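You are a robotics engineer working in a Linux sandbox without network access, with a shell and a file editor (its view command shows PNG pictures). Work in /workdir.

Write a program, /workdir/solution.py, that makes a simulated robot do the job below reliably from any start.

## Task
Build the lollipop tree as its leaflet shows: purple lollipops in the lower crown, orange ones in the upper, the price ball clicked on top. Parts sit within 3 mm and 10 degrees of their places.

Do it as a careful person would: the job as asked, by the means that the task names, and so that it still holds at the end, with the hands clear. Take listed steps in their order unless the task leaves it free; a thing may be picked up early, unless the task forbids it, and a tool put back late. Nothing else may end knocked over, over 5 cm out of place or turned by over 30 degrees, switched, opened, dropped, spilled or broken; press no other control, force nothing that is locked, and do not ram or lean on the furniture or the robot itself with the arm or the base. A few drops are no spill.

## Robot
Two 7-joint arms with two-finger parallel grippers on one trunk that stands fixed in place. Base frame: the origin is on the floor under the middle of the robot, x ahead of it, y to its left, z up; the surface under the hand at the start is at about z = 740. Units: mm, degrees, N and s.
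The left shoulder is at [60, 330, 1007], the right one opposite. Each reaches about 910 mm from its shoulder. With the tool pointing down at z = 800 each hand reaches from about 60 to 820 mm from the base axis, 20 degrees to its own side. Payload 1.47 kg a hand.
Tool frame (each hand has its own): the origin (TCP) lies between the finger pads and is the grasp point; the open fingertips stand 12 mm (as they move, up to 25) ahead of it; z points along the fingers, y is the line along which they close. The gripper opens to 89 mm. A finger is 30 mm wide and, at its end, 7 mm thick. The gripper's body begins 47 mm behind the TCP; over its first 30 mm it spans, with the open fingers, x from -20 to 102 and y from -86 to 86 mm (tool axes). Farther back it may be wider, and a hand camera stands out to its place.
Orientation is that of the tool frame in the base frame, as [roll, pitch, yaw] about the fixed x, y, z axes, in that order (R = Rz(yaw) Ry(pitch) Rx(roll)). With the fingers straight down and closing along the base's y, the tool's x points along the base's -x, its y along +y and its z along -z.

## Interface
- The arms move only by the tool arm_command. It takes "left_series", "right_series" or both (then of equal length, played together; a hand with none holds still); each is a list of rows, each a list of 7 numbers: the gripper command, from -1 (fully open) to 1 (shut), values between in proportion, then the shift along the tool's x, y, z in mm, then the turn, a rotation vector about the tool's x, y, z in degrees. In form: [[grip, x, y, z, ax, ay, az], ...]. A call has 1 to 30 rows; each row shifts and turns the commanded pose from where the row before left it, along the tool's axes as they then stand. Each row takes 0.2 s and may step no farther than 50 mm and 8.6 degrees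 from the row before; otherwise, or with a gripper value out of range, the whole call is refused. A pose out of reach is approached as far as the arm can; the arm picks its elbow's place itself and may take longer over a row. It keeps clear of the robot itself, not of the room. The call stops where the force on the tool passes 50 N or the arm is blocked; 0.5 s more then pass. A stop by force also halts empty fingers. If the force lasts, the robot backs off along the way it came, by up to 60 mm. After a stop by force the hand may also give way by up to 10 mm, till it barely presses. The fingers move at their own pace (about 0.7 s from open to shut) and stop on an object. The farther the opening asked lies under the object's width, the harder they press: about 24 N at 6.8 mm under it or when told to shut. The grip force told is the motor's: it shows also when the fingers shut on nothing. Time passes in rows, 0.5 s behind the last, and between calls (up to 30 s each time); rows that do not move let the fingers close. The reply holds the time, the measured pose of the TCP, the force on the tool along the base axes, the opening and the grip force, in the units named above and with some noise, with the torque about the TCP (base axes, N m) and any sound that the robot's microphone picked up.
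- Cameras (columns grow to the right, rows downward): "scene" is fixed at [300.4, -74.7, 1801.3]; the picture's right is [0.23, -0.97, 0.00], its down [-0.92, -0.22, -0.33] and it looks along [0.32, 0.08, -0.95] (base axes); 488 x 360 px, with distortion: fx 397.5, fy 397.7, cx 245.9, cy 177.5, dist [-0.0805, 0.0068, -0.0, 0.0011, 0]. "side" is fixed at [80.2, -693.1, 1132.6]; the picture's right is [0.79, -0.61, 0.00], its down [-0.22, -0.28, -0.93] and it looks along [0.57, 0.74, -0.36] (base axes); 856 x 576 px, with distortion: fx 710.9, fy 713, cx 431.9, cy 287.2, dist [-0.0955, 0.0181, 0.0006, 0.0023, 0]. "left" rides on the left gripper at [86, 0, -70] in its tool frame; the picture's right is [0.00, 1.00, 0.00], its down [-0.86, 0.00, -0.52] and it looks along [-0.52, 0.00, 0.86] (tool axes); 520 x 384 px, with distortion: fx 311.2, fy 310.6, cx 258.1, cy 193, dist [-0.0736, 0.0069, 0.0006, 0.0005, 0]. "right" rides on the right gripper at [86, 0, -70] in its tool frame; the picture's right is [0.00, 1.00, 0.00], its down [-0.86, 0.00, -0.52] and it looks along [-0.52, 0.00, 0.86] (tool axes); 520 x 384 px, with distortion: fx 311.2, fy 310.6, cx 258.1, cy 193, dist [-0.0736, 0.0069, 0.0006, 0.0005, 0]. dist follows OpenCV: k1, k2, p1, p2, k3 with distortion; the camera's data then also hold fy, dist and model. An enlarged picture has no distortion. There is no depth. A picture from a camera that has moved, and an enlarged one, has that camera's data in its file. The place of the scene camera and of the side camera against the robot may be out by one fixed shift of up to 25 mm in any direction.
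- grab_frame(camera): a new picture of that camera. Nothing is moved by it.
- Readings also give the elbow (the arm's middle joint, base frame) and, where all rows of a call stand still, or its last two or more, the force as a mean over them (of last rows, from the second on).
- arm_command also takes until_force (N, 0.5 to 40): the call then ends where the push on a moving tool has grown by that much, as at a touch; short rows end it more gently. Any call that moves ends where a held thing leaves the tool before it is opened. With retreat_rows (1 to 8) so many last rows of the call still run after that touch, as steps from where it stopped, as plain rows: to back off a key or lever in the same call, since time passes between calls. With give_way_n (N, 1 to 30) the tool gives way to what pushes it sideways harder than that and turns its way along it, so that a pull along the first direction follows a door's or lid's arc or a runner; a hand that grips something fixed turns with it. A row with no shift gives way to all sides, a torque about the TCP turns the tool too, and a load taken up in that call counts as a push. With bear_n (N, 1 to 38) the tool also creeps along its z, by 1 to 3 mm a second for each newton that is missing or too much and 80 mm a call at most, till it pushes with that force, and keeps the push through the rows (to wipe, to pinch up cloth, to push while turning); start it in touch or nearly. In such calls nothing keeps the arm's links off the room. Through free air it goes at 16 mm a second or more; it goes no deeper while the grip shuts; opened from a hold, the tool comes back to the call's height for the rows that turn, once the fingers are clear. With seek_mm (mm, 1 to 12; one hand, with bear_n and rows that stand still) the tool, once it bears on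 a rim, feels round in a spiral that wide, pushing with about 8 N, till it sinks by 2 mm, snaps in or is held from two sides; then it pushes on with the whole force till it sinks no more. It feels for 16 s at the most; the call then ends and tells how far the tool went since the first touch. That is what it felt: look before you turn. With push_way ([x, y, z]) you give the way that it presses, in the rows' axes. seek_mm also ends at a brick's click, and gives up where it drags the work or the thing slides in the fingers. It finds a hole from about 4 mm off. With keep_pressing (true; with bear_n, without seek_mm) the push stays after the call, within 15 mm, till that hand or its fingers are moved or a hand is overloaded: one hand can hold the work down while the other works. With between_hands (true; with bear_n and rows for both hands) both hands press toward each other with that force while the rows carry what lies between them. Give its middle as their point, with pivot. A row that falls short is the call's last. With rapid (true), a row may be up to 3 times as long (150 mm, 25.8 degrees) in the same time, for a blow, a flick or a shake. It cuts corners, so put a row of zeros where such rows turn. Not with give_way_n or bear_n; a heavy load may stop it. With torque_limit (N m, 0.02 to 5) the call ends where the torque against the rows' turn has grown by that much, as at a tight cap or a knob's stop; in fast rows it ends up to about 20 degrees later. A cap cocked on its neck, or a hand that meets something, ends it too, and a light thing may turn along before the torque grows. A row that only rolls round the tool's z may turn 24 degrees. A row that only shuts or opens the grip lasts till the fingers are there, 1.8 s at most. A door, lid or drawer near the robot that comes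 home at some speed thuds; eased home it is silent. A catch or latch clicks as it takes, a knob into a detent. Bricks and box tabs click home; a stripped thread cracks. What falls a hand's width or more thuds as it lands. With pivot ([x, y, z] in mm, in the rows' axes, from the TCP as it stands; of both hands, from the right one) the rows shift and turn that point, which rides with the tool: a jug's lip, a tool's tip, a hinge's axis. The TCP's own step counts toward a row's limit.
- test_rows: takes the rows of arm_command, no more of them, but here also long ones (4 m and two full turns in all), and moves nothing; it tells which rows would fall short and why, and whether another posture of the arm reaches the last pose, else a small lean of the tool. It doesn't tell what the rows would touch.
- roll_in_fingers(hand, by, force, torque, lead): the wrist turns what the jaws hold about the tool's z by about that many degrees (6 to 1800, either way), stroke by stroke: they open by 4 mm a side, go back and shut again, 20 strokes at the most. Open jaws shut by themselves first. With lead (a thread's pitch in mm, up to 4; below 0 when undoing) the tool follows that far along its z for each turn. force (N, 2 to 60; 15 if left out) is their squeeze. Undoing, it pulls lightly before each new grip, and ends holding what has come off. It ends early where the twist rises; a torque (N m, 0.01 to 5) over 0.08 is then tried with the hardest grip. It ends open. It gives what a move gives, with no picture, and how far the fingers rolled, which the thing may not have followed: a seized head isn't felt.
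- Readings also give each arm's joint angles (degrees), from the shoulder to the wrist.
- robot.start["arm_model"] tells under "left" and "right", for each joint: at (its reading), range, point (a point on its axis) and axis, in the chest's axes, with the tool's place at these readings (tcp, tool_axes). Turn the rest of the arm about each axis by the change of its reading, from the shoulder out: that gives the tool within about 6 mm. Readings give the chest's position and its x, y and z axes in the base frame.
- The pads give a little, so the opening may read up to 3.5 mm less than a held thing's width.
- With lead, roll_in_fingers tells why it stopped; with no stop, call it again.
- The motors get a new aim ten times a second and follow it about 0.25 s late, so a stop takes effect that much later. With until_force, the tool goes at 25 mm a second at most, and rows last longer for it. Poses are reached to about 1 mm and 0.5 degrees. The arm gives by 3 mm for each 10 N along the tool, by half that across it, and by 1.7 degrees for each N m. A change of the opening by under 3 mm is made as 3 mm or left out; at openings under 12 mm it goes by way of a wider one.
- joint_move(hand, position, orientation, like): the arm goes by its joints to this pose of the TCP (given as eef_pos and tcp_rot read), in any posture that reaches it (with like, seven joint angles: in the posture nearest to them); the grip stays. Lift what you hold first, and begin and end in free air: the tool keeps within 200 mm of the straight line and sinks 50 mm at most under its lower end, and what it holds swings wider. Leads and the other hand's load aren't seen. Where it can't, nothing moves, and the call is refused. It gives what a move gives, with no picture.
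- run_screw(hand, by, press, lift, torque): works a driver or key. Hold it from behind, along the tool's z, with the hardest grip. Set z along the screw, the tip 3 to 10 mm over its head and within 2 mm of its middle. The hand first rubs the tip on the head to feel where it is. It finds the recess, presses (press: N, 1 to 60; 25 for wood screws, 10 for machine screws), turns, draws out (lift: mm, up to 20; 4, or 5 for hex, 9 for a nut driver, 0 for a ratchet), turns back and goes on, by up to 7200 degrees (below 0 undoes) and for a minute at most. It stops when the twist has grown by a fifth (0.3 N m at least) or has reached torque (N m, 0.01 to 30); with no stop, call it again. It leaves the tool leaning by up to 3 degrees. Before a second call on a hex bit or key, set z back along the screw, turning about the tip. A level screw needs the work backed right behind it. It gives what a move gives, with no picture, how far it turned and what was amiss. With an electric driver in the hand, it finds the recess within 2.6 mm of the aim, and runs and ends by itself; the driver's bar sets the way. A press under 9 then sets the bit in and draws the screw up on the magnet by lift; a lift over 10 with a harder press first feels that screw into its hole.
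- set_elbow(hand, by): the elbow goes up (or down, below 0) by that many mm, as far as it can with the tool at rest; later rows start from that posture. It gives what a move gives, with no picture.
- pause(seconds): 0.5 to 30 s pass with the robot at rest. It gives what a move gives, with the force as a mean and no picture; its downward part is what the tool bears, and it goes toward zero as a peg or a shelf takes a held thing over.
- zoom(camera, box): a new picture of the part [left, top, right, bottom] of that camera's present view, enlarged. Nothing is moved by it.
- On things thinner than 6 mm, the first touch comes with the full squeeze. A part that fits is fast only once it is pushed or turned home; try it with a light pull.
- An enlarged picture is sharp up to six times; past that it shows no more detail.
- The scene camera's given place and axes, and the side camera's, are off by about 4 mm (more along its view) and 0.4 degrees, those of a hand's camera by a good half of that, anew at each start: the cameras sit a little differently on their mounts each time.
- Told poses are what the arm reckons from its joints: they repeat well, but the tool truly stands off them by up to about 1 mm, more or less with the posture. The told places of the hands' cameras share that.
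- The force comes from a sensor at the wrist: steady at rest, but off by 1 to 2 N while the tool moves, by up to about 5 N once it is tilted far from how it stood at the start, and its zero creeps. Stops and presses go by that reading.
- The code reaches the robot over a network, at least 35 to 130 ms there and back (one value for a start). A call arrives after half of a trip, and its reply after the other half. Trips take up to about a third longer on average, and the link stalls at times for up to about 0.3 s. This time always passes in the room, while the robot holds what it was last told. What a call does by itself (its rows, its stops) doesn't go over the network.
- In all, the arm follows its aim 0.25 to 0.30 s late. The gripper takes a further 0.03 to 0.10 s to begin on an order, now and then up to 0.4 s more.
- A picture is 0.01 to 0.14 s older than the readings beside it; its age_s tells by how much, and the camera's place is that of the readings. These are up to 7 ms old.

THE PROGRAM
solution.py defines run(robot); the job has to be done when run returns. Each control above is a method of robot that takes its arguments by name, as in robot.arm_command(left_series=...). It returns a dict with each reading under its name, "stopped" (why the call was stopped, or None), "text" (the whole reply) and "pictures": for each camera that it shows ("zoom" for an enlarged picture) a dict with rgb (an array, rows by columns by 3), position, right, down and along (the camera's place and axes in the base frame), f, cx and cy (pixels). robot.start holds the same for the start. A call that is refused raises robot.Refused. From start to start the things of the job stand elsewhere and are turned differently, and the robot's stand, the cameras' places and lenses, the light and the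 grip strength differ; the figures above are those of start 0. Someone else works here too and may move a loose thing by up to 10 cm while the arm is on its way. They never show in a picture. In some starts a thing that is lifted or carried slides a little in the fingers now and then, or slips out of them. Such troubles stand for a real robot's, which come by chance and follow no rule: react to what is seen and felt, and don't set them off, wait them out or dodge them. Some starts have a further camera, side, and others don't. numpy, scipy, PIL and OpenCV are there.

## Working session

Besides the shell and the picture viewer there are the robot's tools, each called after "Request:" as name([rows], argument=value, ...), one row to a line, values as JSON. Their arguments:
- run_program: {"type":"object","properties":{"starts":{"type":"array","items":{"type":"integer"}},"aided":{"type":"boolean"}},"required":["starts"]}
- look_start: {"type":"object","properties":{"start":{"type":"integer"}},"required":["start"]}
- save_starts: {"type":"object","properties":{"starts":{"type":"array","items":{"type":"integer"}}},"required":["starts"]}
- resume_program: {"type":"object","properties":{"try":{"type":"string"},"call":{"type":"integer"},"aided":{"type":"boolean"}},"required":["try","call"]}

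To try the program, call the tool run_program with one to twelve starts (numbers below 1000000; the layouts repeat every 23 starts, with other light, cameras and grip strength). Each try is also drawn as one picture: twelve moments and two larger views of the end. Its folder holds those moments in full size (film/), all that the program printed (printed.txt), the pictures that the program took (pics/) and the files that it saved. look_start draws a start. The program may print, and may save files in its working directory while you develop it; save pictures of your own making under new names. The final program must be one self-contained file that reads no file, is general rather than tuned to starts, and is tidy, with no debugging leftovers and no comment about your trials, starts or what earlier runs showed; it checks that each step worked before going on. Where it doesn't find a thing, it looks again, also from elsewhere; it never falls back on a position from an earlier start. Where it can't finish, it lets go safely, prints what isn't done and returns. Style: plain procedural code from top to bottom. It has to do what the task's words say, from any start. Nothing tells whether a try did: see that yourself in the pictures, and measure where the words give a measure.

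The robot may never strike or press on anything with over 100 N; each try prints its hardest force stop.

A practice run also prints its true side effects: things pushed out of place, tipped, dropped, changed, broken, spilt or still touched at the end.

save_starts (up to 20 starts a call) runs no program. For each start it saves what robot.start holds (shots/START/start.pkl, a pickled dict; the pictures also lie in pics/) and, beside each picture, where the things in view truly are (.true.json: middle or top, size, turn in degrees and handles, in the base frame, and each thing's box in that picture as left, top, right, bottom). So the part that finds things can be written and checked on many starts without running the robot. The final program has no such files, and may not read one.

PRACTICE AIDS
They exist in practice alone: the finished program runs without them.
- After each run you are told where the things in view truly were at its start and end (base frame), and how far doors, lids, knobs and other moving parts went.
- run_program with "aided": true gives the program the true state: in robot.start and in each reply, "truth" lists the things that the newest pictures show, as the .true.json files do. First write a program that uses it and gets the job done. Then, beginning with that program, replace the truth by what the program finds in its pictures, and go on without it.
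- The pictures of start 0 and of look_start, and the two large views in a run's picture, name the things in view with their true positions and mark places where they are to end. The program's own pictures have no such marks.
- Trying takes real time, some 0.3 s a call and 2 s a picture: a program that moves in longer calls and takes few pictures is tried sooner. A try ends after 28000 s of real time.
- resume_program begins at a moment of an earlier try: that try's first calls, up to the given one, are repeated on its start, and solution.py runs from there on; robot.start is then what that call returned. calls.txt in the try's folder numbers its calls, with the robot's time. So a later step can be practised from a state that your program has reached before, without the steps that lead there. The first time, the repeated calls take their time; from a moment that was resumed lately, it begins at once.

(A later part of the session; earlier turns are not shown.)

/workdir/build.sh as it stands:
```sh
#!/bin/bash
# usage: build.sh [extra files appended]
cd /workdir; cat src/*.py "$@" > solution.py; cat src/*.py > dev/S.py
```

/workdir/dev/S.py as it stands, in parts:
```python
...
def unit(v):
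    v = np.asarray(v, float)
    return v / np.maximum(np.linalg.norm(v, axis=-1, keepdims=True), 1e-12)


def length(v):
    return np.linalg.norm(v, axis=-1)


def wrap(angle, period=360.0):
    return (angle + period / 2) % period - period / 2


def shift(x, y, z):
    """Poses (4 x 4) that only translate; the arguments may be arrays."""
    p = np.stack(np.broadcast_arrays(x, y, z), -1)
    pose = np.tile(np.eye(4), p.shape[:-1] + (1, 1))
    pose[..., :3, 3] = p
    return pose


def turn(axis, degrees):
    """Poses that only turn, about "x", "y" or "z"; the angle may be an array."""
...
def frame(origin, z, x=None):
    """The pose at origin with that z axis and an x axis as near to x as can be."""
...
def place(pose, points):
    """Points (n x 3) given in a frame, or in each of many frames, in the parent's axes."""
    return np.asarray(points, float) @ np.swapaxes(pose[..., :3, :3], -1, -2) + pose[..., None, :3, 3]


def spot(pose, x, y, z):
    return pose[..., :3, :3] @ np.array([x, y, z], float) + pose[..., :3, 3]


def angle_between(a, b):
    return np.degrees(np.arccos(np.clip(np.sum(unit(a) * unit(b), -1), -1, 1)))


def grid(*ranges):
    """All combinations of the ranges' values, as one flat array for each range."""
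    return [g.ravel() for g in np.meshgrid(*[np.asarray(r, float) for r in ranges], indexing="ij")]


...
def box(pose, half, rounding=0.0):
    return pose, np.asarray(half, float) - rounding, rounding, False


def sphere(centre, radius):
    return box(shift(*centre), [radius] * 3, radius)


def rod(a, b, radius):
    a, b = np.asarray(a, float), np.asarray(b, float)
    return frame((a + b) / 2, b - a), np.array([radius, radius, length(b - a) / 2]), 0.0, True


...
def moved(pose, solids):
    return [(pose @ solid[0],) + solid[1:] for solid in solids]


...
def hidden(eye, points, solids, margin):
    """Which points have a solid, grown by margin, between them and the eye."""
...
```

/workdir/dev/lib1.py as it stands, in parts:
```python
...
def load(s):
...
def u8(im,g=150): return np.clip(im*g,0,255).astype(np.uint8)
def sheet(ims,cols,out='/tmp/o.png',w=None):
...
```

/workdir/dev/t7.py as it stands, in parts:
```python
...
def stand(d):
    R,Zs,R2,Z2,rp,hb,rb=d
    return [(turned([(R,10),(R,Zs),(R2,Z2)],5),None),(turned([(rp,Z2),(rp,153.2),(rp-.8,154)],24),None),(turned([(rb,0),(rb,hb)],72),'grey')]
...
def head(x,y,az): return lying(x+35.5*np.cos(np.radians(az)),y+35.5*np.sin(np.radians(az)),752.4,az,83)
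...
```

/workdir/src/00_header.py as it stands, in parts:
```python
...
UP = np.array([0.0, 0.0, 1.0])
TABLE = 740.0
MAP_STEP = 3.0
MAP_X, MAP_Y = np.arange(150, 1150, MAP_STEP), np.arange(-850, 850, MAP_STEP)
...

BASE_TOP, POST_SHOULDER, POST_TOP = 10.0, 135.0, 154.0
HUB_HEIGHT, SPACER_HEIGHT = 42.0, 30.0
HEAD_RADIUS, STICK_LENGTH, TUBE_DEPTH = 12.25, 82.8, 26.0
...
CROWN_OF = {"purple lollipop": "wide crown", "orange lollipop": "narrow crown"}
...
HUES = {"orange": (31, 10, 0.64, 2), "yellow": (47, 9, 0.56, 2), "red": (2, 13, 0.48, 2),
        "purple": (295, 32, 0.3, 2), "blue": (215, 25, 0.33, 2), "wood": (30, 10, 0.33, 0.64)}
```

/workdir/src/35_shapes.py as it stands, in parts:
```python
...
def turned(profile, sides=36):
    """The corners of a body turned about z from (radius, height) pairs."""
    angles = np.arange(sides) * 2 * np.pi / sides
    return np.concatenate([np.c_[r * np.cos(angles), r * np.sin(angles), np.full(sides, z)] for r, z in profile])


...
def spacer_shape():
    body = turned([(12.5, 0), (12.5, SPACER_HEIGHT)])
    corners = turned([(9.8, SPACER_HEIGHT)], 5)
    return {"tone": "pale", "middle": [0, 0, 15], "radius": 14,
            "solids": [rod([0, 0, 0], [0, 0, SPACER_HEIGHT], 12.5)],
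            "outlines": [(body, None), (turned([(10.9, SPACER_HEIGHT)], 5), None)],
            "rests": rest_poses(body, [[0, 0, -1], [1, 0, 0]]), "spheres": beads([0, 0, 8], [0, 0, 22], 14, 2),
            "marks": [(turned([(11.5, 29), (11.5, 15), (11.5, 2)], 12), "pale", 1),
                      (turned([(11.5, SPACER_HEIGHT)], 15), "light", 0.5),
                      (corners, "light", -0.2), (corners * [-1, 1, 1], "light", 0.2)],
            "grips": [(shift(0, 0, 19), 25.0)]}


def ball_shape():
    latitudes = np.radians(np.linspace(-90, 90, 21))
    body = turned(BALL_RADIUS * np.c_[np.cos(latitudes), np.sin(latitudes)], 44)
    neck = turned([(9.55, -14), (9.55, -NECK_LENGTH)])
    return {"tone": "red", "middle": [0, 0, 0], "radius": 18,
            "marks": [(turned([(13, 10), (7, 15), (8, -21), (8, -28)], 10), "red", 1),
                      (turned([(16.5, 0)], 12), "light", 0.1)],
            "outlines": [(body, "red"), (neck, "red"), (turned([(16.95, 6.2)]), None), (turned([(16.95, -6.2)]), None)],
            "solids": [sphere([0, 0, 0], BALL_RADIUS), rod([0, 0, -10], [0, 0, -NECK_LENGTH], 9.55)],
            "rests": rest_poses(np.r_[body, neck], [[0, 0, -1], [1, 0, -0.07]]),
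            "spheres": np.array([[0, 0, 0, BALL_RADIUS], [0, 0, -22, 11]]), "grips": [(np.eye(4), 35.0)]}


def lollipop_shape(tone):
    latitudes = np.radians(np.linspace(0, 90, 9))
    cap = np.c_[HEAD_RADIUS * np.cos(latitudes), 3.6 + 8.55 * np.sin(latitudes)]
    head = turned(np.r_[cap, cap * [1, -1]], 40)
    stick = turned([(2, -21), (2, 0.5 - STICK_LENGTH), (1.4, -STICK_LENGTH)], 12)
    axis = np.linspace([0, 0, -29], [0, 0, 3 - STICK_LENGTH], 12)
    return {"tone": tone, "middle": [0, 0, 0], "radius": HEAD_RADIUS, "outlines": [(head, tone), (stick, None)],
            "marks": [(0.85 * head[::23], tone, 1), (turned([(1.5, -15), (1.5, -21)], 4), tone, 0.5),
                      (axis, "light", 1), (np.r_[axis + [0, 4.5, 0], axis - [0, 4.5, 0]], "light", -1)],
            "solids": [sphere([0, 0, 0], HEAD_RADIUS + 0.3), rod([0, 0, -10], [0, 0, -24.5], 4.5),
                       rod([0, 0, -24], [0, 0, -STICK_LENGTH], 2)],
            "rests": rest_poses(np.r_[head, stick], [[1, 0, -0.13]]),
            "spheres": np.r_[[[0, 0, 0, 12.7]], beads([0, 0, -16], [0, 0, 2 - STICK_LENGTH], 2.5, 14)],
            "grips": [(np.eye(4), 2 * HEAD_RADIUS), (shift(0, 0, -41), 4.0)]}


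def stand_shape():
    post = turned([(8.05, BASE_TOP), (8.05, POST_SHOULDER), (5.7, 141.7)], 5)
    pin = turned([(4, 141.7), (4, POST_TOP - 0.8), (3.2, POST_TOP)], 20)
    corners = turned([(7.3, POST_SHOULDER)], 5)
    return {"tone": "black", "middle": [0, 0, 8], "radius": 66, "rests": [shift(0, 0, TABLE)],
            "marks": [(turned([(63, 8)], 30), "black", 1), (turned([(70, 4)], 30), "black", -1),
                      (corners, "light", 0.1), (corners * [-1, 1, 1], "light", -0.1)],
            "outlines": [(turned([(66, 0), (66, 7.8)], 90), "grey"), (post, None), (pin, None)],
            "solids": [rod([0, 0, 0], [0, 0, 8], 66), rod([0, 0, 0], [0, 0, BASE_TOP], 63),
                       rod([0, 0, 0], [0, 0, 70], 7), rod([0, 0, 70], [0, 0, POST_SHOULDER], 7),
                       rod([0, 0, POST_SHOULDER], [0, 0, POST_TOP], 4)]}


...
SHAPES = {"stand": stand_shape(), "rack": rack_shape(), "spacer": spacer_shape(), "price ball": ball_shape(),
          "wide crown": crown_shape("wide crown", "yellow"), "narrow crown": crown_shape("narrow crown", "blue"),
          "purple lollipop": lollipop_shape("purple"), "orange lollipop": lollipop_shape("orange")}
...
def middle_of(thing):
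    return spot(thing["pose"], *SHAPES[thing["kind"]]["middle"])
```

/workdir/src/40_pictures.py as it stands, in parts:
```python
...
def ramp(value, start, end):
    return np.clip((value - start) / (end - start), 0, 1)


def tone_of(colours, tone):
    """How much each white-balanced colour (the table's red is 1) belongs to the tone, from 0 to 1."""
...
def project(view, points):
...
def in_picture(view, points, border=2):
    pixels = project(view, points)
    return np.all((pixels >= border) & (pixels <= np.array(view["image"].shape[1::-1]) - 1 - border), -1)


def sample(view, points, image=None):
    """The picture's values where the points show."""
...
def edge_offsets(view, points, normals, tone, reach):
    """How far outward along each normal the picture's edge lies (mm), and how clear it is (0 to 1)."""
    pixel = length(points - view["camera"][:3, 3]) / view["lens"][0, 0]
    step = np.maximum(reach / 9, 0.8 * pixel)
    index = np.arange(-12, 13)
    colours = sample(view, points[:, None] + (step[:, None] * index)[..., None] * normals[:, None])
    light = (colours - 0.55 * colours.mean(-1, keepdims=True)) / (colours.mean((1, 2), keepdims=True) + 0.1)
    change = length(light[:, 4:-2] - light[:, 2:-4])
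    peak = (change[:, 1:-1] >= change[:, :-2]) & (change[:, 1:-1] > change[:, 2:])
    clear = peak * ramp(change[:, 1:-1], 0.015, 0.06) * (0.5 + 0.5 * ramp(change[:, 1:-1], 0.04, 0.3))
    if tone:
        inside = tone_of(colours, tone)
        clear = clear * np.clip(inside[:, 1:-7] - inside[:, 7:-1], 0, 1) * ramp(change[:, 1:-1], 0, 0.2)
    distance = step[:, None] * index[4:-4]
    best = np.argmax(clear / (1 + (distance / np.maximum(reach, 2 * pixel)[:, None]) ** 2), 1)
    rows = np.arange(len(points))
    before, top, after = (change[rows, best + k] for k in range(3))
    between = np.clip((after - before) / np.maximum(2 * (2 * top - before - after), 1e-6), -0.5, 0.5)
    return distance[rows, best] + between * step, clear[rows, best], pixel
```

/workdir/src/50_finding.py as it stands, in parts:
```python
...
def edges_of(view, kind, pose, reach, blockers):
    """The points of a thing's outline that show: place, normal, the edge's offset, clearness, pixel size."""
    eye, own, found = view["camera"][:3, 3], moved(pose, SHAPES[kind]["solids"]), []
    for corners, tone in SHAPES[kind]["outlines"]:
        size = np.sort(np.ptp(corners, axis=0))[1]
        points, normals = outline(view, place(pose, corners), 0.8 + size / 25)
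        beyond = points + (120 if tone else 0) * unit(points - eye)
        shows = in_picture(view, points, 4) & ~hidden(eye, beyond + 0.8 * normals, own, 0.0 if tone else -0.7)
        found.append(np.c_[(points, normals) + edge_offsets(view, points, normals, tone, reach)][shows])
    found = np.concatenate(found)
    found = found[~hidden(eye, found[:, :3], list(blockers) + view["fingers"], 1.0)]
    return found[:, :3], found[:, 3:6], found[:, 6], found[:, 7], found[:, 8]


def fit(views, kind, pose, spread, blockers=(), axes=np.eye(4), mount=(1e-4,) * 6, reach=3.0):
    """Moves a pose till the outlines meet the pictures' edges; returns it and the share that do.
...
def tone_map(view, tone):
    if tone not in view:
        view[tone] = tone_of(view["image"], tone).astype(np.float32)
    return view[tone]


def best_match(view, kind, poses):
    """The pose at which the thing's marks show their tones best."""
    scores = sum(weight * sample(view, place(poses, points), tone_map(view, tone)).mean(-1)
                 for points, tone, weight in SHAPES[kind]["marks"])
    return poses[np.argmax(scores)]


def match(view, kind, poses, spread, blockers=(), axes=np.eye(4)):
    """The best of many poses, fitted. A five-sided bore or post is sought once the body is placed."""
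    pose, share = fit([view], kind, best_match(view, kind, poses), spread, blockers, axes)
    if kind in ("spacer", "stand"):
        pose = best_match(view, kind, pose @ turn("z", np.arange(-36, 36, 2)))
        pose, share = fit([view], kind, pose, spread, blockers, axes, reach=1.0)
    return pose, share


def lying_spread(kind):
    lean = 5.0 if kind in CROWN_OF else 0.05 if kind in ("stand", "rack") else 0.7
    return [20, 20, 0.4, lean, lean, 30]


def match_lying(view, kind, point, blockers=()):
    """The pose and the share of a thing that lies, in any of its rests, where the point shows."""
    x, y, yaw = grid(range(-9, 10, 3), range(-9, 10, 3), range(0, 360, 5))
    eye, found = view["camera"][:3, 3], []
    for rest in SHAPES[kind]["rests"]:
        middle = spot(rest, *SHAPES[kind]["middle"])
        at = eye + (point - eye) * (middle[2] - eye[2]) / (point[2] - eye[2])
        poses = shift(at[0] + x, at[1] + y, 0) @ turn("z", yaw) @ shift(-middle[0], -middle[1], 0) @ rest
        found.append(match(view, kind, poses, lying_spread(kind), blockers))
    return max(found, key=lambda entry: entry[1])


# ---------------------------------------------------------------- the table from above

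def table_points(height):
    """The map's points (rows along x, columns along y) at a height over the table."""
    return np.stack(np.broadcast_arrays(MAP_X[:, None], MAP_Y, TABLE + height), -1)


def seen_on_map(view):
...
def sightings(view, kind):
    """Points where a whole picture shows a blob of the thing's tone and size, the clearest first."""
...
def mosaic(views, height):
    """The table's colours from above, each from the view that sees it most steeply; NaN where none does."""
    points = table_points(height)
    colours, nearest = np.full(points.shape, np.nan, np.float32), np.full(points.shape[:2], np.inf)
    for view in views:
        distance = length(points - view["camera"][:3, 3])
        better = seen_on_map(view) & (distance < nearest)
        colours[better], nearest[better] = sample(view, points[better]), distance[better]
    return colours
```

View /tmp/o.png

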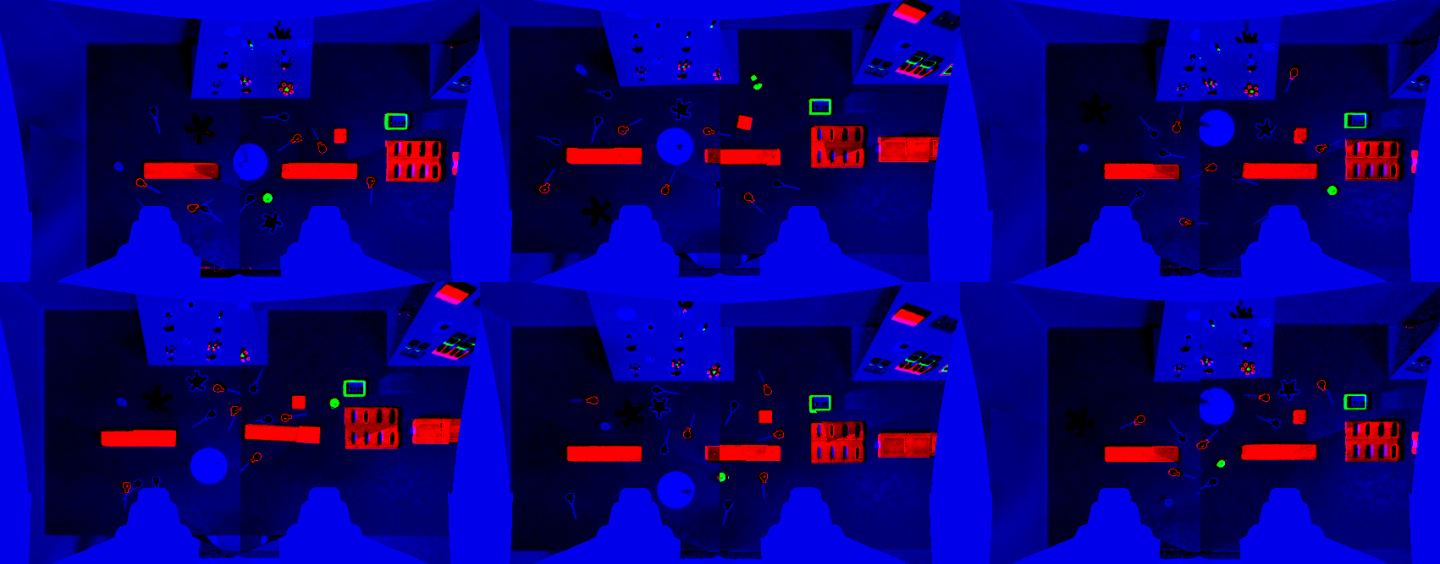

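```bash
cd /workdir && python3 - <<'E'
p='src/50_finding.py';s=open(p).read()
s=s.replace("""; NaN where none does.\"\"\"""","""; black where none does.\"\"\"""").replace("np.full(points.shape, np.nan, np.float32)","np.zeros(points.shape, np.float32)")
s+='''

def patches(mask, least_area):
    """The map points (x, y) of each connected patch that covers that many square mm."""
    labels, count = ndimage.label(mask)
    found = [table_points(0)[labels == k, :2] for k in range(1, count + 1)]
    return [points for points in found if len(points) * MAP_STEP ** 2 > least_area]


def find_walls(views):
    """The table and what bounds it. It ends where its colour does, or where nothing was seen."""
    pale = ndimage.median_filter(tone_of(mosaic(views, 0), "pale"), 3)

    def run_about(places, profile, low, high):
        off = profile > np.median(profile[(places > low) & (places < high)]) + 0.2
        return places[off & (places < low)].max(initial=places[0]), places[off & (places > high)].min(initial=places[-1])

    right, left = run_about(MAP_Y, np.percentile(pale, 15, axis=0), -400, 400)
    front, back = run_about(MAP_X, np.percentile(pale, 12, axis=1), 350, 750)
    return front, back, right, left


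def find_leaflets(views, bounds, stand):
    """A leaning slab for each leaflet, whose foot is the near edge of a large pale patch by the back wall."""
    _, back, right, left = bounds
    points, slabs = table_points(0), []
    pale = ndimage.binary_opening(ndimage.binary_closing(tone_of(mosaic(views, 0), "pale") > 0.55), np.ones((4, 4)))
    pale &= (MAP_X[:, None] < back - 15) & (MAP_Y > right + 15) & (MAP_Y < left - 15)
    pale &= np.any([seen_on_map(view) for view in views], 0) & (length(points - stand[:3, 3]) > 72)
    for patch in patches(pale, 6000):
        columns = np.unique(patch[:, 1])
        if patch[:, 0].max() < back - 60 or np.ptp(patch[:, 0]) < 80 or len(columns) < 12:
            continue
        edge = np.array([patch[patch[:, 1] == y, 0].min() for y in columns])
        slope, start = grid(np.linspace(-0.3, 0.3, 61), np.arange(edge.min(), back - 80))
        lines = start[:, None] + slope[:, None] * (columns - columns.mean())
        line = lines[np.argmax(ramp(np.abs(lines - edge), 6, 0).sum(1) - 20 * np.abs(slope))]
        first, last = np.c_[line - 3, columns, 0 * line + TABLE][np.abs(line - edge) < 20][[0, -1]]
        foot = frame((first + last) / 2, UP, np.cross(last - first, UP)) @ turn("y", LEAFLET_LEAN)
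        slabs.append(box(foot @ shift(100, 0, LEAFLET_LENGTH / 2), [100, length(last - first) / 2 + 5, LEAFLET_LENGTH / 2]))
    return slabs


def find_clutter(views):
    """Boxes round the wooden things, with the racks fitted closely, and round the red-framed sign."""
    colours, solids = mosaic(views, 16), []
    wood, red = tone_of(colours, "wood") > 0.3, ndimage.binary_closing(tone_of(colours, "red") > 0.3)
    found = [(patch, 3) for patch in patches(ndimage.binary_opening(wood, np.ones((4, 4))), 1000)]
    for patch, rim in found + [(patch, 12) for patch in patches(ndimage.binary_fill_holes(red) & ~red, 900)]:
        middle, size, yaw = cv2.minAreaRect(patch.astype(np.float32))
        pose = shift(*middle, TABLE) @ turn("z", yaw + 90 * (size[1] > size[0]))
        if abs(max(size) - 260) < 30 and abs(min(size) - 55) < 20:
            solids += moved(fit(views, "rack", pose, lying_spread("rack"), reach=9.0)[0], SHAPES["rack"]["solids"])
        else:
            solids.append(box(pose @ shift(0, 0, 15), [max(size) / 2 + rim, min(size) / 2 + rim, 15]))
    return solids


def wall_solids(front, back, right, left):
    return [box(shift(front + 1000, 0, TABLE - 50), [1000, 2000, 50]), box(shift(back + 500, 0, 1000), [500, 2000, 1000]),
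            box(shift(0, left + 500, 1000), [2000, 500, 1000]), box(shift(0, right - 500, 1000), [2000, 500, 1000])]
'''
open(p,'w').write(s)
p='src/00_header.py';s=open(p).read()
s=s.replace("BASE_TOP, POST_SHOULDER","LEAFLET_LEAN, LEAFLET_LENGTH = 28.0, 315.0\nBASE_TOP, POST_SHOULDER",1)
open(p,'w').write(s)
E
./build.sh dev/collect.py
cat > dev/t14.py <<'E'
from lib1 import *
NAME={'stand':'stand','spacer':'spacer','price ball':'ball','wide crown':'wide','narrow crown':'narrow','purple lollipop':'lollipop','orange lollipop':'lollipop'}
good={k:[] for k in NAME};bad={k:[] for k in NAME}
for s in range(12):
    cell,vs,truth=load(s)
    V=[v for l,v in vs if l[0]=='survey'];t0=time.time()
    b=find_walls(V);st=shift(*truth[0]['centre'][:2],740)
    L=find_leaflets(V,b,st);C=find_clutter(V)
    yw=lambda P:round(float(wrap(np.degrees(np.arctan2(P[1,1],P[0,1])),90)),1)
    print(s,*map(int,b),'L',[(*spot(l[0],-100,0,-157.5)[:2].astype(int).tolist(),int(2*l[1][1]),yw(l[0])) for l in L],'C',[(*c[0][:2,3].astype(int).tolist(),*(2*c[1][:2]).astype(int).tolist(),yw(c[0])) for c in C if c[0][1,3]>-650 and c[0][0,3]<800],round(time.time()-t0,1))
    sol=wall_solids(*b)[1:]+L+C
    for k in NAME:
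        T=np.array([t['centre'] for t in truth if NAME[k] in t['name'] and 'rack' not in t['name']])
        for v in V:
            for p,bl in zip(*sightings(v,k)):
                d=length(T[:,:2]-p[:2]);ok=(np.abs(d-35.5)<9).any() if 'lol' in k else d.min()<20
                if p[0]<b[0]+20 or hidden(v['camera'][:3,3],p[None]+[0,0,8],sol+([] if k=='stand' else moved(st,SHAPES['stand']['solids'])),3)[0] or (k!='stand' and length(p-st[:3,3])<72):
                    if ok: print('  hidden',k,p)
                    continue
                (good if ok else bad)[k].append(bl)
for k in NAME: print(k,len(good[k]),np.percentile(good[k],[0,5,25,50]),len(bad[k]),np.percentile(bad[k]+[0],[50,75,95,100]))
E
cd dev; python3 t14.py | tr -d ','
```

```text
0 198 999 -799 641 L [(798 60 427 0.0) (798 -682 208 0.0)] C [(580 -520 198 147 0.0) (540 -184 260 50 0.2) (541 303 260 50 -0.2) (733 -275 56 54 32.0) (720 -463 84 66 0.0)] 0.5
1 273 1008 -820 545 L [(799 -38 427 0.6)] C [(579 -617 201 150 0.0) (542 -282 260 50 -0.3) (542 211 260 50 -0.3) (669 -358 54 48 -0.0) (718 -559 84 63 0.0)] 0.4
2 198 999 -799 647 L [(798 -679 214 0.0) (801 63 433 0.0)] C [(580 -520 198 147 0.0) (542 -182 260 50 -0.1) (542 307 260 50 0.0) (669 -262 54 54 0.0) (721 -463 84 63 0.0)] 0.4
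3 243 1056 -796 746 L [(847 144 433 1.7) (849 -626 313 0.0)] C [(630 -418 192 150 0.0) (592 -83 260 50 0.2) (595 405 260 50 0.1) (715 -87 56 54 -11.3) (772 -358 84 63 0.0)] 0.4
4 198 1005 -808 638 L [(786 78 427 0.0) (804 -686 217 0.0)] C [(583 -519 197 146 0.0) (544 -183 260 50 0.3) (539 301 260 50 0.2) (672 -259 54 54 0.0) (724 -461 81 63 0.0)] 0.4
5 228 1032 -817 548 L [(792 -56 427 1.1)] C [(582 -614 195 150 0.0) (542 -286 260 50 0.1) (541 206 260 50 -0.2) (669 -358 60 48 -0.0) (721 -557 81 63 0.0)] 0.4
6 192 999 -802 644 L [(796 62 430 0.6) (798 -682 214 0.0)] C [(522 293 260 50 5.7) (580 -517 192 153 0.0) (540 -186 260 50 0.2) (666 -260 54 51 -0.0) (721 -460 84 63 0.0)] 0.4
7 243 1053 -808 695 L [(851 -659 271 -0.6) (852 113 430 0.0)] C [(631 -469 198 153 0.0) (594 356 260 50 0.1) (612 -154 260 50 -2.8) (724 -209 51 51 0.0) (774 -409 84 60 0.0)] 0.4
8 240 1053 -802 647 L [(848 75 433 1.7) (849 -682 214 0.0)] C [(627 -518 195 150 0.0) (590 -182 260 50 0.6) (594 307 260 50 0.2) (715 -260 57 51 -0.0) (769 -460 84 63 0.0)] 0.4
9 195 996 -784 740 L [(798 -619 304 0.0) (798 164 436 0.0)] C [(580 -418 192 153 0.0) (539 404 260 50 -0.0) (541 -84 260 50 0.4) (672 -161 51 48 0.0) (721 -359 81 63 0.0)] 0.5
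10 234 1017 -823 542 L [(802 -46 424 2.9)] C [(583 -613 198 147 0.0) (536 204 260 50 0.2) (545 -281 260 50 0.2) (672 -353 54 51 -0.0) (724 -556 84 63 0.0)] 0.5
11 222 1002 -817 545 L [(801 0 427 0.0)] C [(582 -613 191 147 1.3) (539 205 260 50 -0.2) (542 -284 260 50 0.1) (669 -358 54 48 -0.0) (723 -560 87 66 0.0)] 0.5
stand 36 [0.42 0.46 0.49 0.54] 10 [0.17 0.44 0.49 0.5 ]
spacer 17 [0.17 0.19 0.27 0.31] 563 [0.15 0.17 0.24 0.44]
price ball 19 [0.18 0.28 0.47 0.54] 93 [0.27 0.3  0.33 0.43]
wide crown 20 [0.32 0.35 0.41 0.46] 3 [0.2  0.29 0.35 0.36]
narrow crown 27 [0.31 0.37 0.51 0.54] 0 [0. 0. 0. 0.]
purple lollipop 109 [0.36 0.46 0.55 0.57] 4 [0.42 0.47 0.49 0.49]
orange lollipop 121 [0.37 0.42 0.51 0.55] 14 [0.15 0.33 0.53 0.53]
```

```bash
cd /workdir && python3 - <<'E'
p='src/50_finding.py';s=open(p).read()
s=s.replace("np.percentile(pale, 12, axis=1), 350, 750)","np.percentile(pale[:, (MAP_Y > right) & (MAP_Y < left)], 25, axis=1), 350, 750)").replace("patches(pale, 6000)","patches(pale, 3000)")
open(p,'w').write(s)
E
./build.sh dev/collect.py
cat >> dev/lib1.py <<'E'
def draw(v,kind,pose,im=None,blockers=(),txt=None):
    im=u8(v['image']) if im is None else im
    P,n,o,c,px=edges_of(v,kind,pose,0.8,blockers)
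    m=ramp(c,0.05,0.3)*ramp(np.abs(o)-0.6*px,0.8,0.3)
    for p,k in zip(project(v,P),m): cv2.circle(im,(int(p[0]*16),int(p[1]*16)),28,(0,255,0) if k>.5 else (255,0,0),-1,shift=4)
    if txt: cv2.putText(im,txt,(5,30),0,1,(0,0,255),2)
    return im
E
cat > dev/t15.py <<'E'
from lib1 import *
res={};bad=[]
for s in range(12):
    cell,vs,truth=load(s);rng=np.random.default_rng(s)
    V=[v for l,v in vs if l[0]=='survey'];C=find_clutter(V)
    for l,v in vs:
        if l[0]=='survey': W=v
        if l[0]!='part': continue
        t=l[1];c=np.array(t['centre'])
        kinds=[k for k in SHAPES if (k.split()[-1]==t['name'] or t['name'].endswith(k))]
        best=None
        for k in kinds:
            for p,b in zip(*sightings(W,k)):
                d=length(p[:2]-c[:2])
                if 'lol' in k:
                    a=np.radians(t['yaw']+90);u=np.array([np.cos(a),np.sin(a)])*35.2;d=min(length(p[:2]-c[:2]-u),length(p[:2]-c[:2]+u))
                if best is None or d<best[0]:best=(d,k,p)
        if best is None or best[0]>20: print('no sighting',s,t['name'],c);continue
        d,k,p=best;t0=time.time()
        pose,q=match_lying(v,k,p,C);dt=time.time()-t0
        pw,qw=match_lying(W,k,p,C)
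        m=spot(pose,0,0,-35.4) if 'lol' in k else spot(pose,0,0,-6.1) if 'ball' in k else middle_of({'kind':k,'pose':pose})
        res.setdefault(k,[]).append((q,length(m-c),dt,qw,length(pw[:3,3]-pose[:3,3]),angle_between(pw[:3,2],pose[:3,2])))
        bad.append((q-(length(m-c)>9),draw(v,k,pose,None,C,f'{s} {q:.2f} {length(m-c):.0f}')))
for k,r in res.items():
    r=np.array(r);print(k,len(r),'q',np.percentile(r[:,0],[0,10,50]),'err',np.percentile(r[:,1],[50,90,100]),'t',r[:,2].mean().round(2),'qw',np.percentile(r[:,3],[0,10,50]),np.percentile(r[:,4],[50,100]),np.percentile(r[:,5],[50,90,100]))
bad.sort(key=lambda e:e[0]);sheet([b[1] for b in bad[:20]],5,w=330)
E
cd dev; python3 t15.py
```

```text
no sighting 0 white spacer [647. 278. 755.]
no sighting 1 lollipop [406. 329. 748.]
no sighting 1 lollipop [ 651. -277.  748.]
no sighting 3 white spacer [884. 478. 755.]
no sighting 5 lollipop [ 376. -230.  748.]
no sighting 6 white spacer [437. 301. 755.]
no sighting 6 lollipop [626. 252. 748.]
no sighting 6 lollipop [ 602. -325.  748.]
no sighting 6 red price ball [ 606. -234.  764.]
no sighting 8 lollipop [389. 304. 748.]
no sighting 8 lollipop [711. 333. 748.]
no sighting 8 red price ball [ 658. -317.  764.]
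no sighting 9 wide crown [677. 315. 761.]
no sighting 9 lollipop [583. 189. 748.]
no sighting 10 lollipop [367. 311. 748.]
no sighting 10 lollipop [ 350. -285.  748.]
no sighting 10 lollipop [ 651. -244.  748.]
no sighting 11 white spacer [670. 313. 755.]
no sighting 11 lollipop [ 592. -276.  764.]
purple lollipop 55 q [0.27 0.75 0.96] err [ 2.97  5.76 10.14] t 0.03 qw [0.77 0.91 0.97] [0.75 2.12] [ 1.09  3.64 18.  ]
narrow crown 14 q [0.69 0.7  0.75] err [4.23 7.07 7.78] t 0.15 qw [0.78 0.79 0.84] [1.11 1.64] [0.18 0.36 0.54]
orange lollipop 63 q [0.15 0.79 0.98] err [ 2.87  5.46 58.78] t 0.03 qw [0.22 0.91 0.96] [0.93 1.97] [1.45 3.51 5.54]
wide crown 11 q [0.78 0.8  0.83] err [5.52 8.32 9.55] t 0.1 qw [0.61 0.73 0.8 ] [1.1  4.17] [0.1  0.31 0.32]
price ball 11 q [0.33 0.38 0.76] err [2.81 7.67 8.17] t 0.07 qw [0.24 0.35 0.6 ] [ 1.59 15.49] [ 0.3  19.03 86.1 ]
spacer 8 q [0.87 0.89 0.92] err [2.93 4.74 5.17] t 0.07 qw [0.66 0.69 0.78] [1.9  2.36] [0.24 0.68 0.77]
```

View /tmp/o.png

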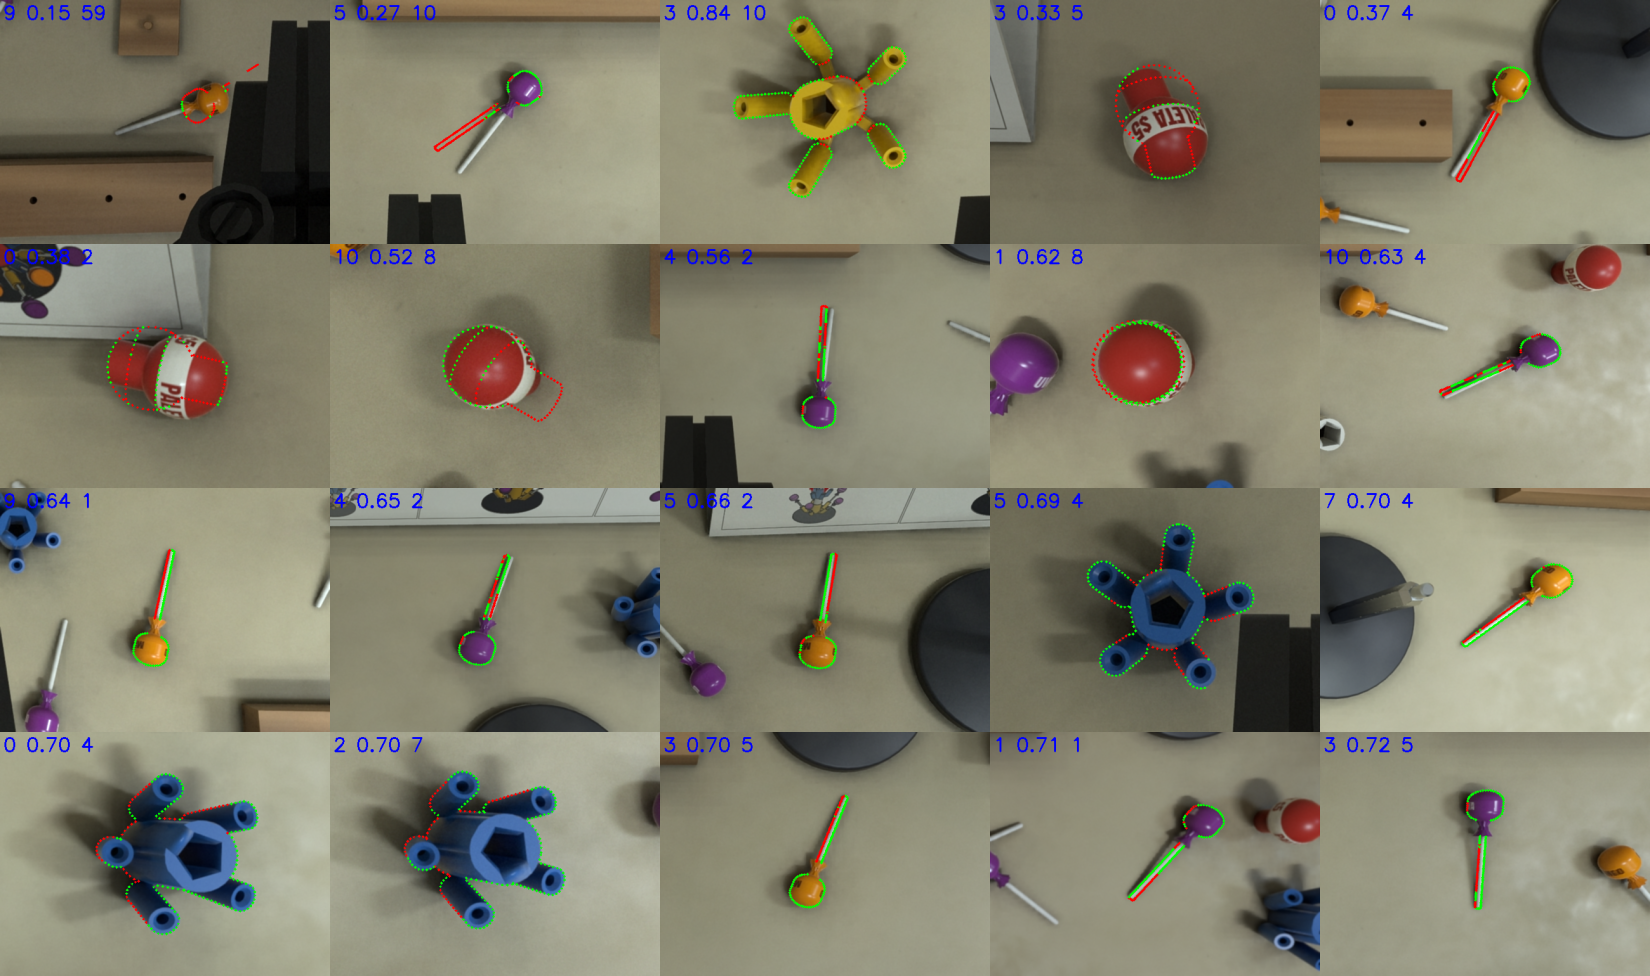

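```bash
cd /workdir && python3 - <<'E'
p='src/50_finding.py';s=open(p).read()
s=s.replace('''        beyond = points + (120 if tone else 0) * unit(points - eye)
        shows = in_picture(view, points, 4) & ~hidden(eye, beyond + 0.8 * normals, own, 0.0 if tone else -0.7)
        found.append(np.c_[(points, normals) + edge_offsets(view, points, normals, tone, reach)][shows])
''','''        beside = points + 120 * unit(points - eye) + 1.5 * normals if tone else points
        shows = in_picture(view, points, 4) & ~hidden(eye, beside, own, -0.25)
        edges = edge_offsets(view, points, normals, tone, min(reach, size / 3))
        found.append(np.column_stack((points, normals) + edges)[shows])
''')
s=s.replace('''    if tone not in view:
        view[tone] = tone_of(view["image"], tone).astype(np.float32)
    return view[tone]
''','''    """The picture's map of a tone. "contrast" is what has no colour, and differs from its surroundings."""
    if tone not in view and tone == "contrast":
        light = tone_map(view, "light")
        around = cv2.medianBlur((160 * light).astype(np.uint8), 31) / 160 + 0.05
        coloured = cv2.dilate(sum(tone_map(view, hue) for hue in HUES), np.ones((5, 5)))
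        view[tone] = ramp(np.abs((light + 0.05) / around - 1), 0.12, 0.35) * ramp(coloured, 0.6, 0.1)
    elif tone not in view:
        view[tone] = tone_of(view["image"], tone)
    return view[tone].astype(np.float32)
''')
s=s.replace('''    scores = sum(weight * sample(view, place(poses, points), tone_map(view, tone)).mean(-1)
                 for points, tone, weight in SHAPES[kind]["marks"])
    return poses[np.argmax(scores)]
''','''    scores, eyes = 0, spot(inv(poses), *view["camera"][:3, 3])
    for points, tone, weight in SHAPES[kind]["marks"]:
        facing = 1e-3 + (ramp(unit(eyes) @ unit(points).T, 0, 0.3) if kind == "price ball" else np.ones(len(points)))
        values = sample(view, place(poses, points), tone_map(view, tone))
        scores = scores + weight * (facing * values).sum(-1) / facing.sum(-1)
    return poses[np.argmax(scores)]


def variants(pose, axes, *ranges):
    """The pose shifted along and turned about the axes by all combinations of six ranges."""
    x, y, z, ax, ay, az = grid(*ranges)
    return axes @ shift(x, y, z) @ turn("z", az) @ turn("y", ay) @ turn("x", ax) @ inv(axes) @ pose


def span(reach, step):
    return np.linspace(-reach, reach, 2 * round(reach / step) + 1)
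''')
a=s.index('    x, y, yaw = grid(range(-9');b=s.index('    return max(found')
s=s[:a]+'''    eye, found = view["camera"][:3, 3], []
    for rest in SHAPES[kind]["rests"]:
        middle = spot(rest, *SHAPES[kind]["middle"])
        at = eye + (point - eye) * (middle[2] - eye[2]) / (point[2] - eye[2])
        poses = variants(shift(*at - middle) @ rest, shift(*at), span(12, 3), span(12, 3), [0], [0], [0], span(180, 6))
        pose = best_match(view, kind, poses)
        at = spot(pose, *SHAPES[kind]["middle"])
        poses = variants(pose, shift(*at), span(2, 1), span(2, 1), [0], [0], [0], span(180, 1.5))
        found.append(match(view, kind, poses, lying_spread(kind), blockers))
'''+s[b:]
s=s.replace("best_match(view, kind, pose @ turn(\"z\", np.arange(-36, 36, 2)))","best_match(view, kind, pose @ turn(\"z\", span(36, 2)))")
open(p,'w').write(s)
p='src/35_shapes.py';s=open(p).read()
s=s.replace('''{"tone": "pale", "middle": [0, 0, 15]''','''{"tone": "contrast", "middle": [0, 0, 15]''')
s=s.replace('''[(turned([(13, 10), (7, 15), (8, -21), (8, -28)], 10), "red", 1),
                      (turned([(16.5, 0)], 12), "light", 0.1)],''','''[(turned([(7, 16), (13, 12), (15.5, 8), (15.5, -8), (12, -13), (8, -21), (8, -28)], 12), "red", 1),
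                      (turned([(17.3, 4), (17.3, -4)], 12), "pale", 0.4)],''')
s=s.replace('''[(body, "red"), (neck, "red"),''','''[(body, None), (neck, "red"),''')
s=s.replace("rod([0, 0, 0], [0, 0, 70], 7), rod([0, 0, 70], [0, 0, POST_SHOULDER], 7)","rod([0, 0, 0], [0, 0, 70], 6.5), rod([0, 0, 70], [0, 0, POST_SHOULDER], 6.5)")
open(p,'w').write(s)
E
./build.sh dev/collect.py; cd dev; sed -i "s/if best is None or best\[0\]>20: print('no sighting',s,t\['name'\],c);continue/if best is None or best[0]>20:\n            if not hidden(W['camera'][:3,3],c[None],W['fingers'],16)[0]: print('no sighting',s,t['name'],c)\n            continue/; s/bad\[:20\]/bad[:10]/" t15.py; python3 t15.py; python3 t14.py | tail -7
```

```text
purple lollipop 55 q [0.56 0.74 0.96] err [2.9  5.52 6.6 ] t 0.07 qw [0.76 0.92 0.96] [0.7  1.51] [1.07 3.67 5.76]
narrow crown 14 q [0.71 0.71 0.76] err [4.22 7.09 7.79] t 0.27 qw [0.76 0.78 0.84] [1.11 1.63] [0.19 0.36 0.53]
orange lollipop 63 q [0.22 0.69 0.98] err [ 2.78  5.78 58.98] t 0.07 qw [0.78 0.92 0.96] [ 0.89 11.51] [  1.62   3.36 163.29]
wide crown 11 q [0.79 0.8  0.83] err [5.53 8.31 9.53] t 0.18 qw [0.62 0.73 0.8 ] [1.08 4.16] [0.15 0.29 0.31]
price ball 11 q [0.31 0.34 0.95] err [ 2.81  7.79 15.49] t 0.18 qw [0.44 0.5  0.65] [ 1.3  15.41] [ 0.17  0.36 86.  ]
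spacer 10 q [0.87 0.91 0.92] err [3.14 5.42 7.61] t 0.13 qw [0.66 0.7  0.77] [1.87 2.76] [0.27 0.63 0.77]
stand 36 [0.42 0.46 0.49 0.54] 8 [0.3  0.47 0.49 0.5 ]
spacer 19 [0.31 0.32 0.39 0.42] 1012 [0.2  0.26 0.41 0.54]
price ball 19 [0.18 0.28 0.47 0.54] 93 [0.27 0.3  0.33 0.43]
wide crown 20 [0.32 0.35 0.41 0.46] 3 [0.2  0.29 0.35 0.36]
narrow crown 27 [0.31 0.37 0.51 0.54] 0 [0. 0. 0. 0.]
purple lollipop 109 [0.36 0.46 0.55 0.57] 4 [0.42 0.47 0.49 0.49]
orange lollipop 121 [0.37 0.42 0.51 0.55] 14 [0.15 0.33 0.53 0.53]
```

View /tmp/o.png

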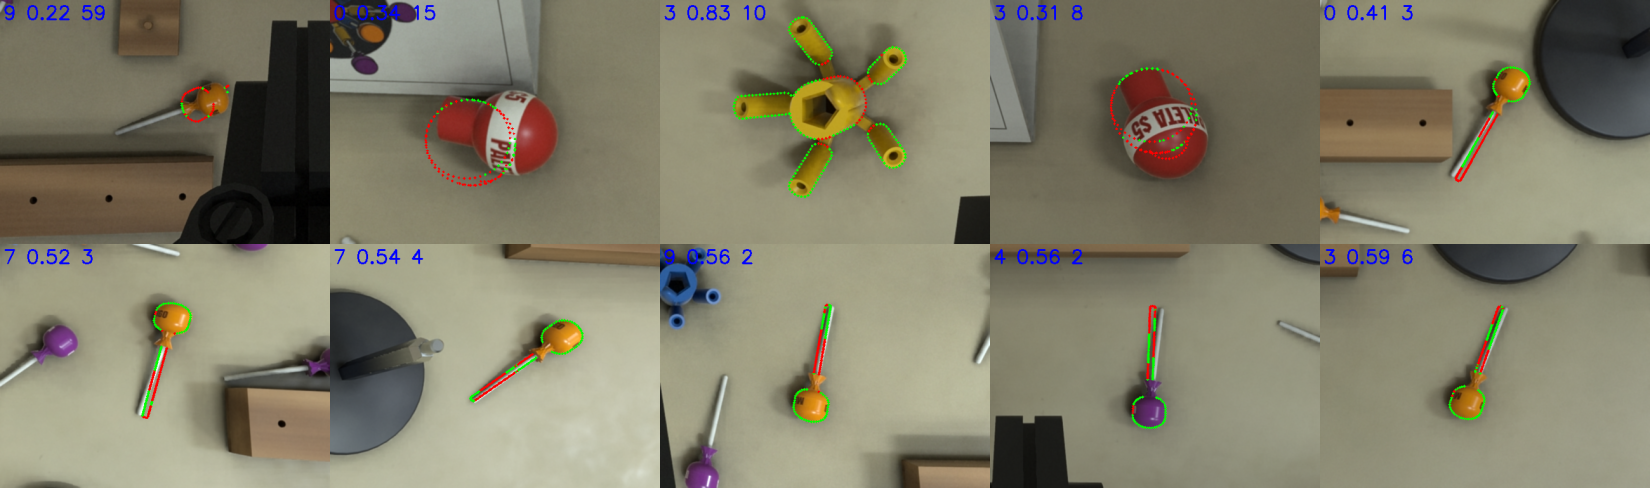

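```bash
cd /workdir && python3 - <<'E'
p='src/50_finding.py';s=open(p).read()
s=s.replace("span(12, 3), span(12, 3), [0], [0], [0], span(180, 6))","offsets, offsets, [0], [0], [0], span(180, 6))")
s=s.replace('''    eye, found = view["camera"][:3, 3], []
    for rest''','''    eye, offsets, found = view["camera"][:3, 3], span(min(SHAPES[kind]["radius"], 18), 3), []
    for rest''')
s=s.replace('''* ramp(coloured, 0.6, 0.1)
''','''* ramp(coloured, 0.6, 0.1)
        view[tone] *= ramp(cv2.GaussianBlur(tone_map(view, "pale"), (0, 0), 1.5), 0.15, 0.35)
''')
a=s.index('    """The best of many poses, fitted');b=s.index('def lying_spread')
s=s[:a]+'''    """The best of many poses, fitted. A stick, or a five-sided bore or post, is sought anew after that."""
    pose, share = fit([view], kind, best_match(view, kind, poses), spread, blockers, axes)
    if kind in ("spacer", "stand"):
        poses = pose @ turn("z", span(36, 2))
    elif kind in CROWN_OF and share < 0.9:
        poses = variants(pose, pose, [0], [0], [0], span(12, 0.5), span(30, 3), [0])
    else:
        return pose, share
    second = fit([view], kind, best_match(view, kind, poses), spread, blockers, axes, reach=1.5)
    return second if second[1] > share + 0.04 * (kind in CROWN_OF) else (pose, share)


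'''+s[b:]
open(p,'w').write(s)
p='src/35_shapes.py';s=open(p).read()
a=s.index('    axis = np.linspace([0, 0, -29]');b=s.index('            "solids": [sphere([0, 0, 0], HEAD_RADIUS + 0.3)')
s=s[:a]+'''    along = np.linspace(-29, 1.5 - STICK_LENGTH, 9)
    on, off = (np.transpose(grid([0], [-side, side], along)) for side in (1.0, 3.6))
    off = np.r_[off, np.transpose(grid([0], [0], -STICK_LENGTH - np.arange(1.5, 10, 3)))]
    return {"tone": tone, "middle": [0, 0, 0], "radius": HEAD_RADIUS, "outlines": [(head, tone), (stick, "pale")],
            "marks": [(0.85 * head[::23], tone, 1), (turned([(1.5, -15), (1.5, -21)], 4), tone, 0.5),
                      (on, "light", 0.7), (off, "light", -0.7), (on, "pale", 0.6), (off, "pale", -0.6)],
'''+s[b:]
open(p,'w').write(s)
p='src/40_pictures.py';s=open(p).read()
s=s.replace('''    if tone:
        inside = tone_of(colours, tone)
        clear = clear * np.clip(inside[:, 1:-7] - inside[:, 7:-1], 0, 1) * ramp(change[:, 1:-1], 0, 0.2)
''','''    if tone:
        toned = tone_of(colours, tone)
        inside, outside = toned[:, 1:-7], toned[:, 7:-1]
        if tone == "pale":
            clear = clear * np.maximum(ramp(inside - outside, -0.3, 0), ramp(inside, 0.4, 0.7))
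        else:
            clear = clear * ramp(inside - outside, 0, 1) * ramp(change[:, 1:-1], 0, 0.2)
''')
open(p,'w').write(s)
E
./build.sh dev/collect.py; cd dev; python3 t15.py; python3 t14.py | grep spacer
```

```text
purple lollipop 55 q [0.62 0.76 0.96] err [2.95 5.52 6.95] t 0.09 qw [0.83 0.91 0.96] [0.73 1.47] [ 1.09  3.69 26.56]
narrow crown 14 q [0.71 0.71 0.76] err [4.22 7.09 7.79] t 0.38 qw [0.76 0.78 0.84] [1.11 1.63] [0.19 0.36 0.53]
orange lollipop 63 q [0.65 0.87 0.98] err [2.7  5.47 8.31] t 0.09 qw [0.86 0.91 0.96] [0.9  1.93] [ 1.47  3.25 12.02]
wide crown 11 q [0.79 0.8  0.83] err [5.53 8.31 9.53] t 0.26 qw [0.62 0.73 0.8 ] [1.08 4.16] [0.15 0.29 0.31]
price ball 11 q [0.37 0.85 0.95] err [ 2.71  4.58 10.22] t 0.26 qw [0.58 0.62 0.73] [ 1.25 13.32] [ 0.18  1.92 85.88]
spacer 10 q [0.87 0.91 0.92] err [3.14 5.42 7.67] t 0.15 qw [0.67 0.71 0.77] [1.86 2.64] [0.29 0.72 0.74]
spacer 19 [0.29 0.31 0.38 0.43] 827 [0.2  0.25 0.42 0.54]
```

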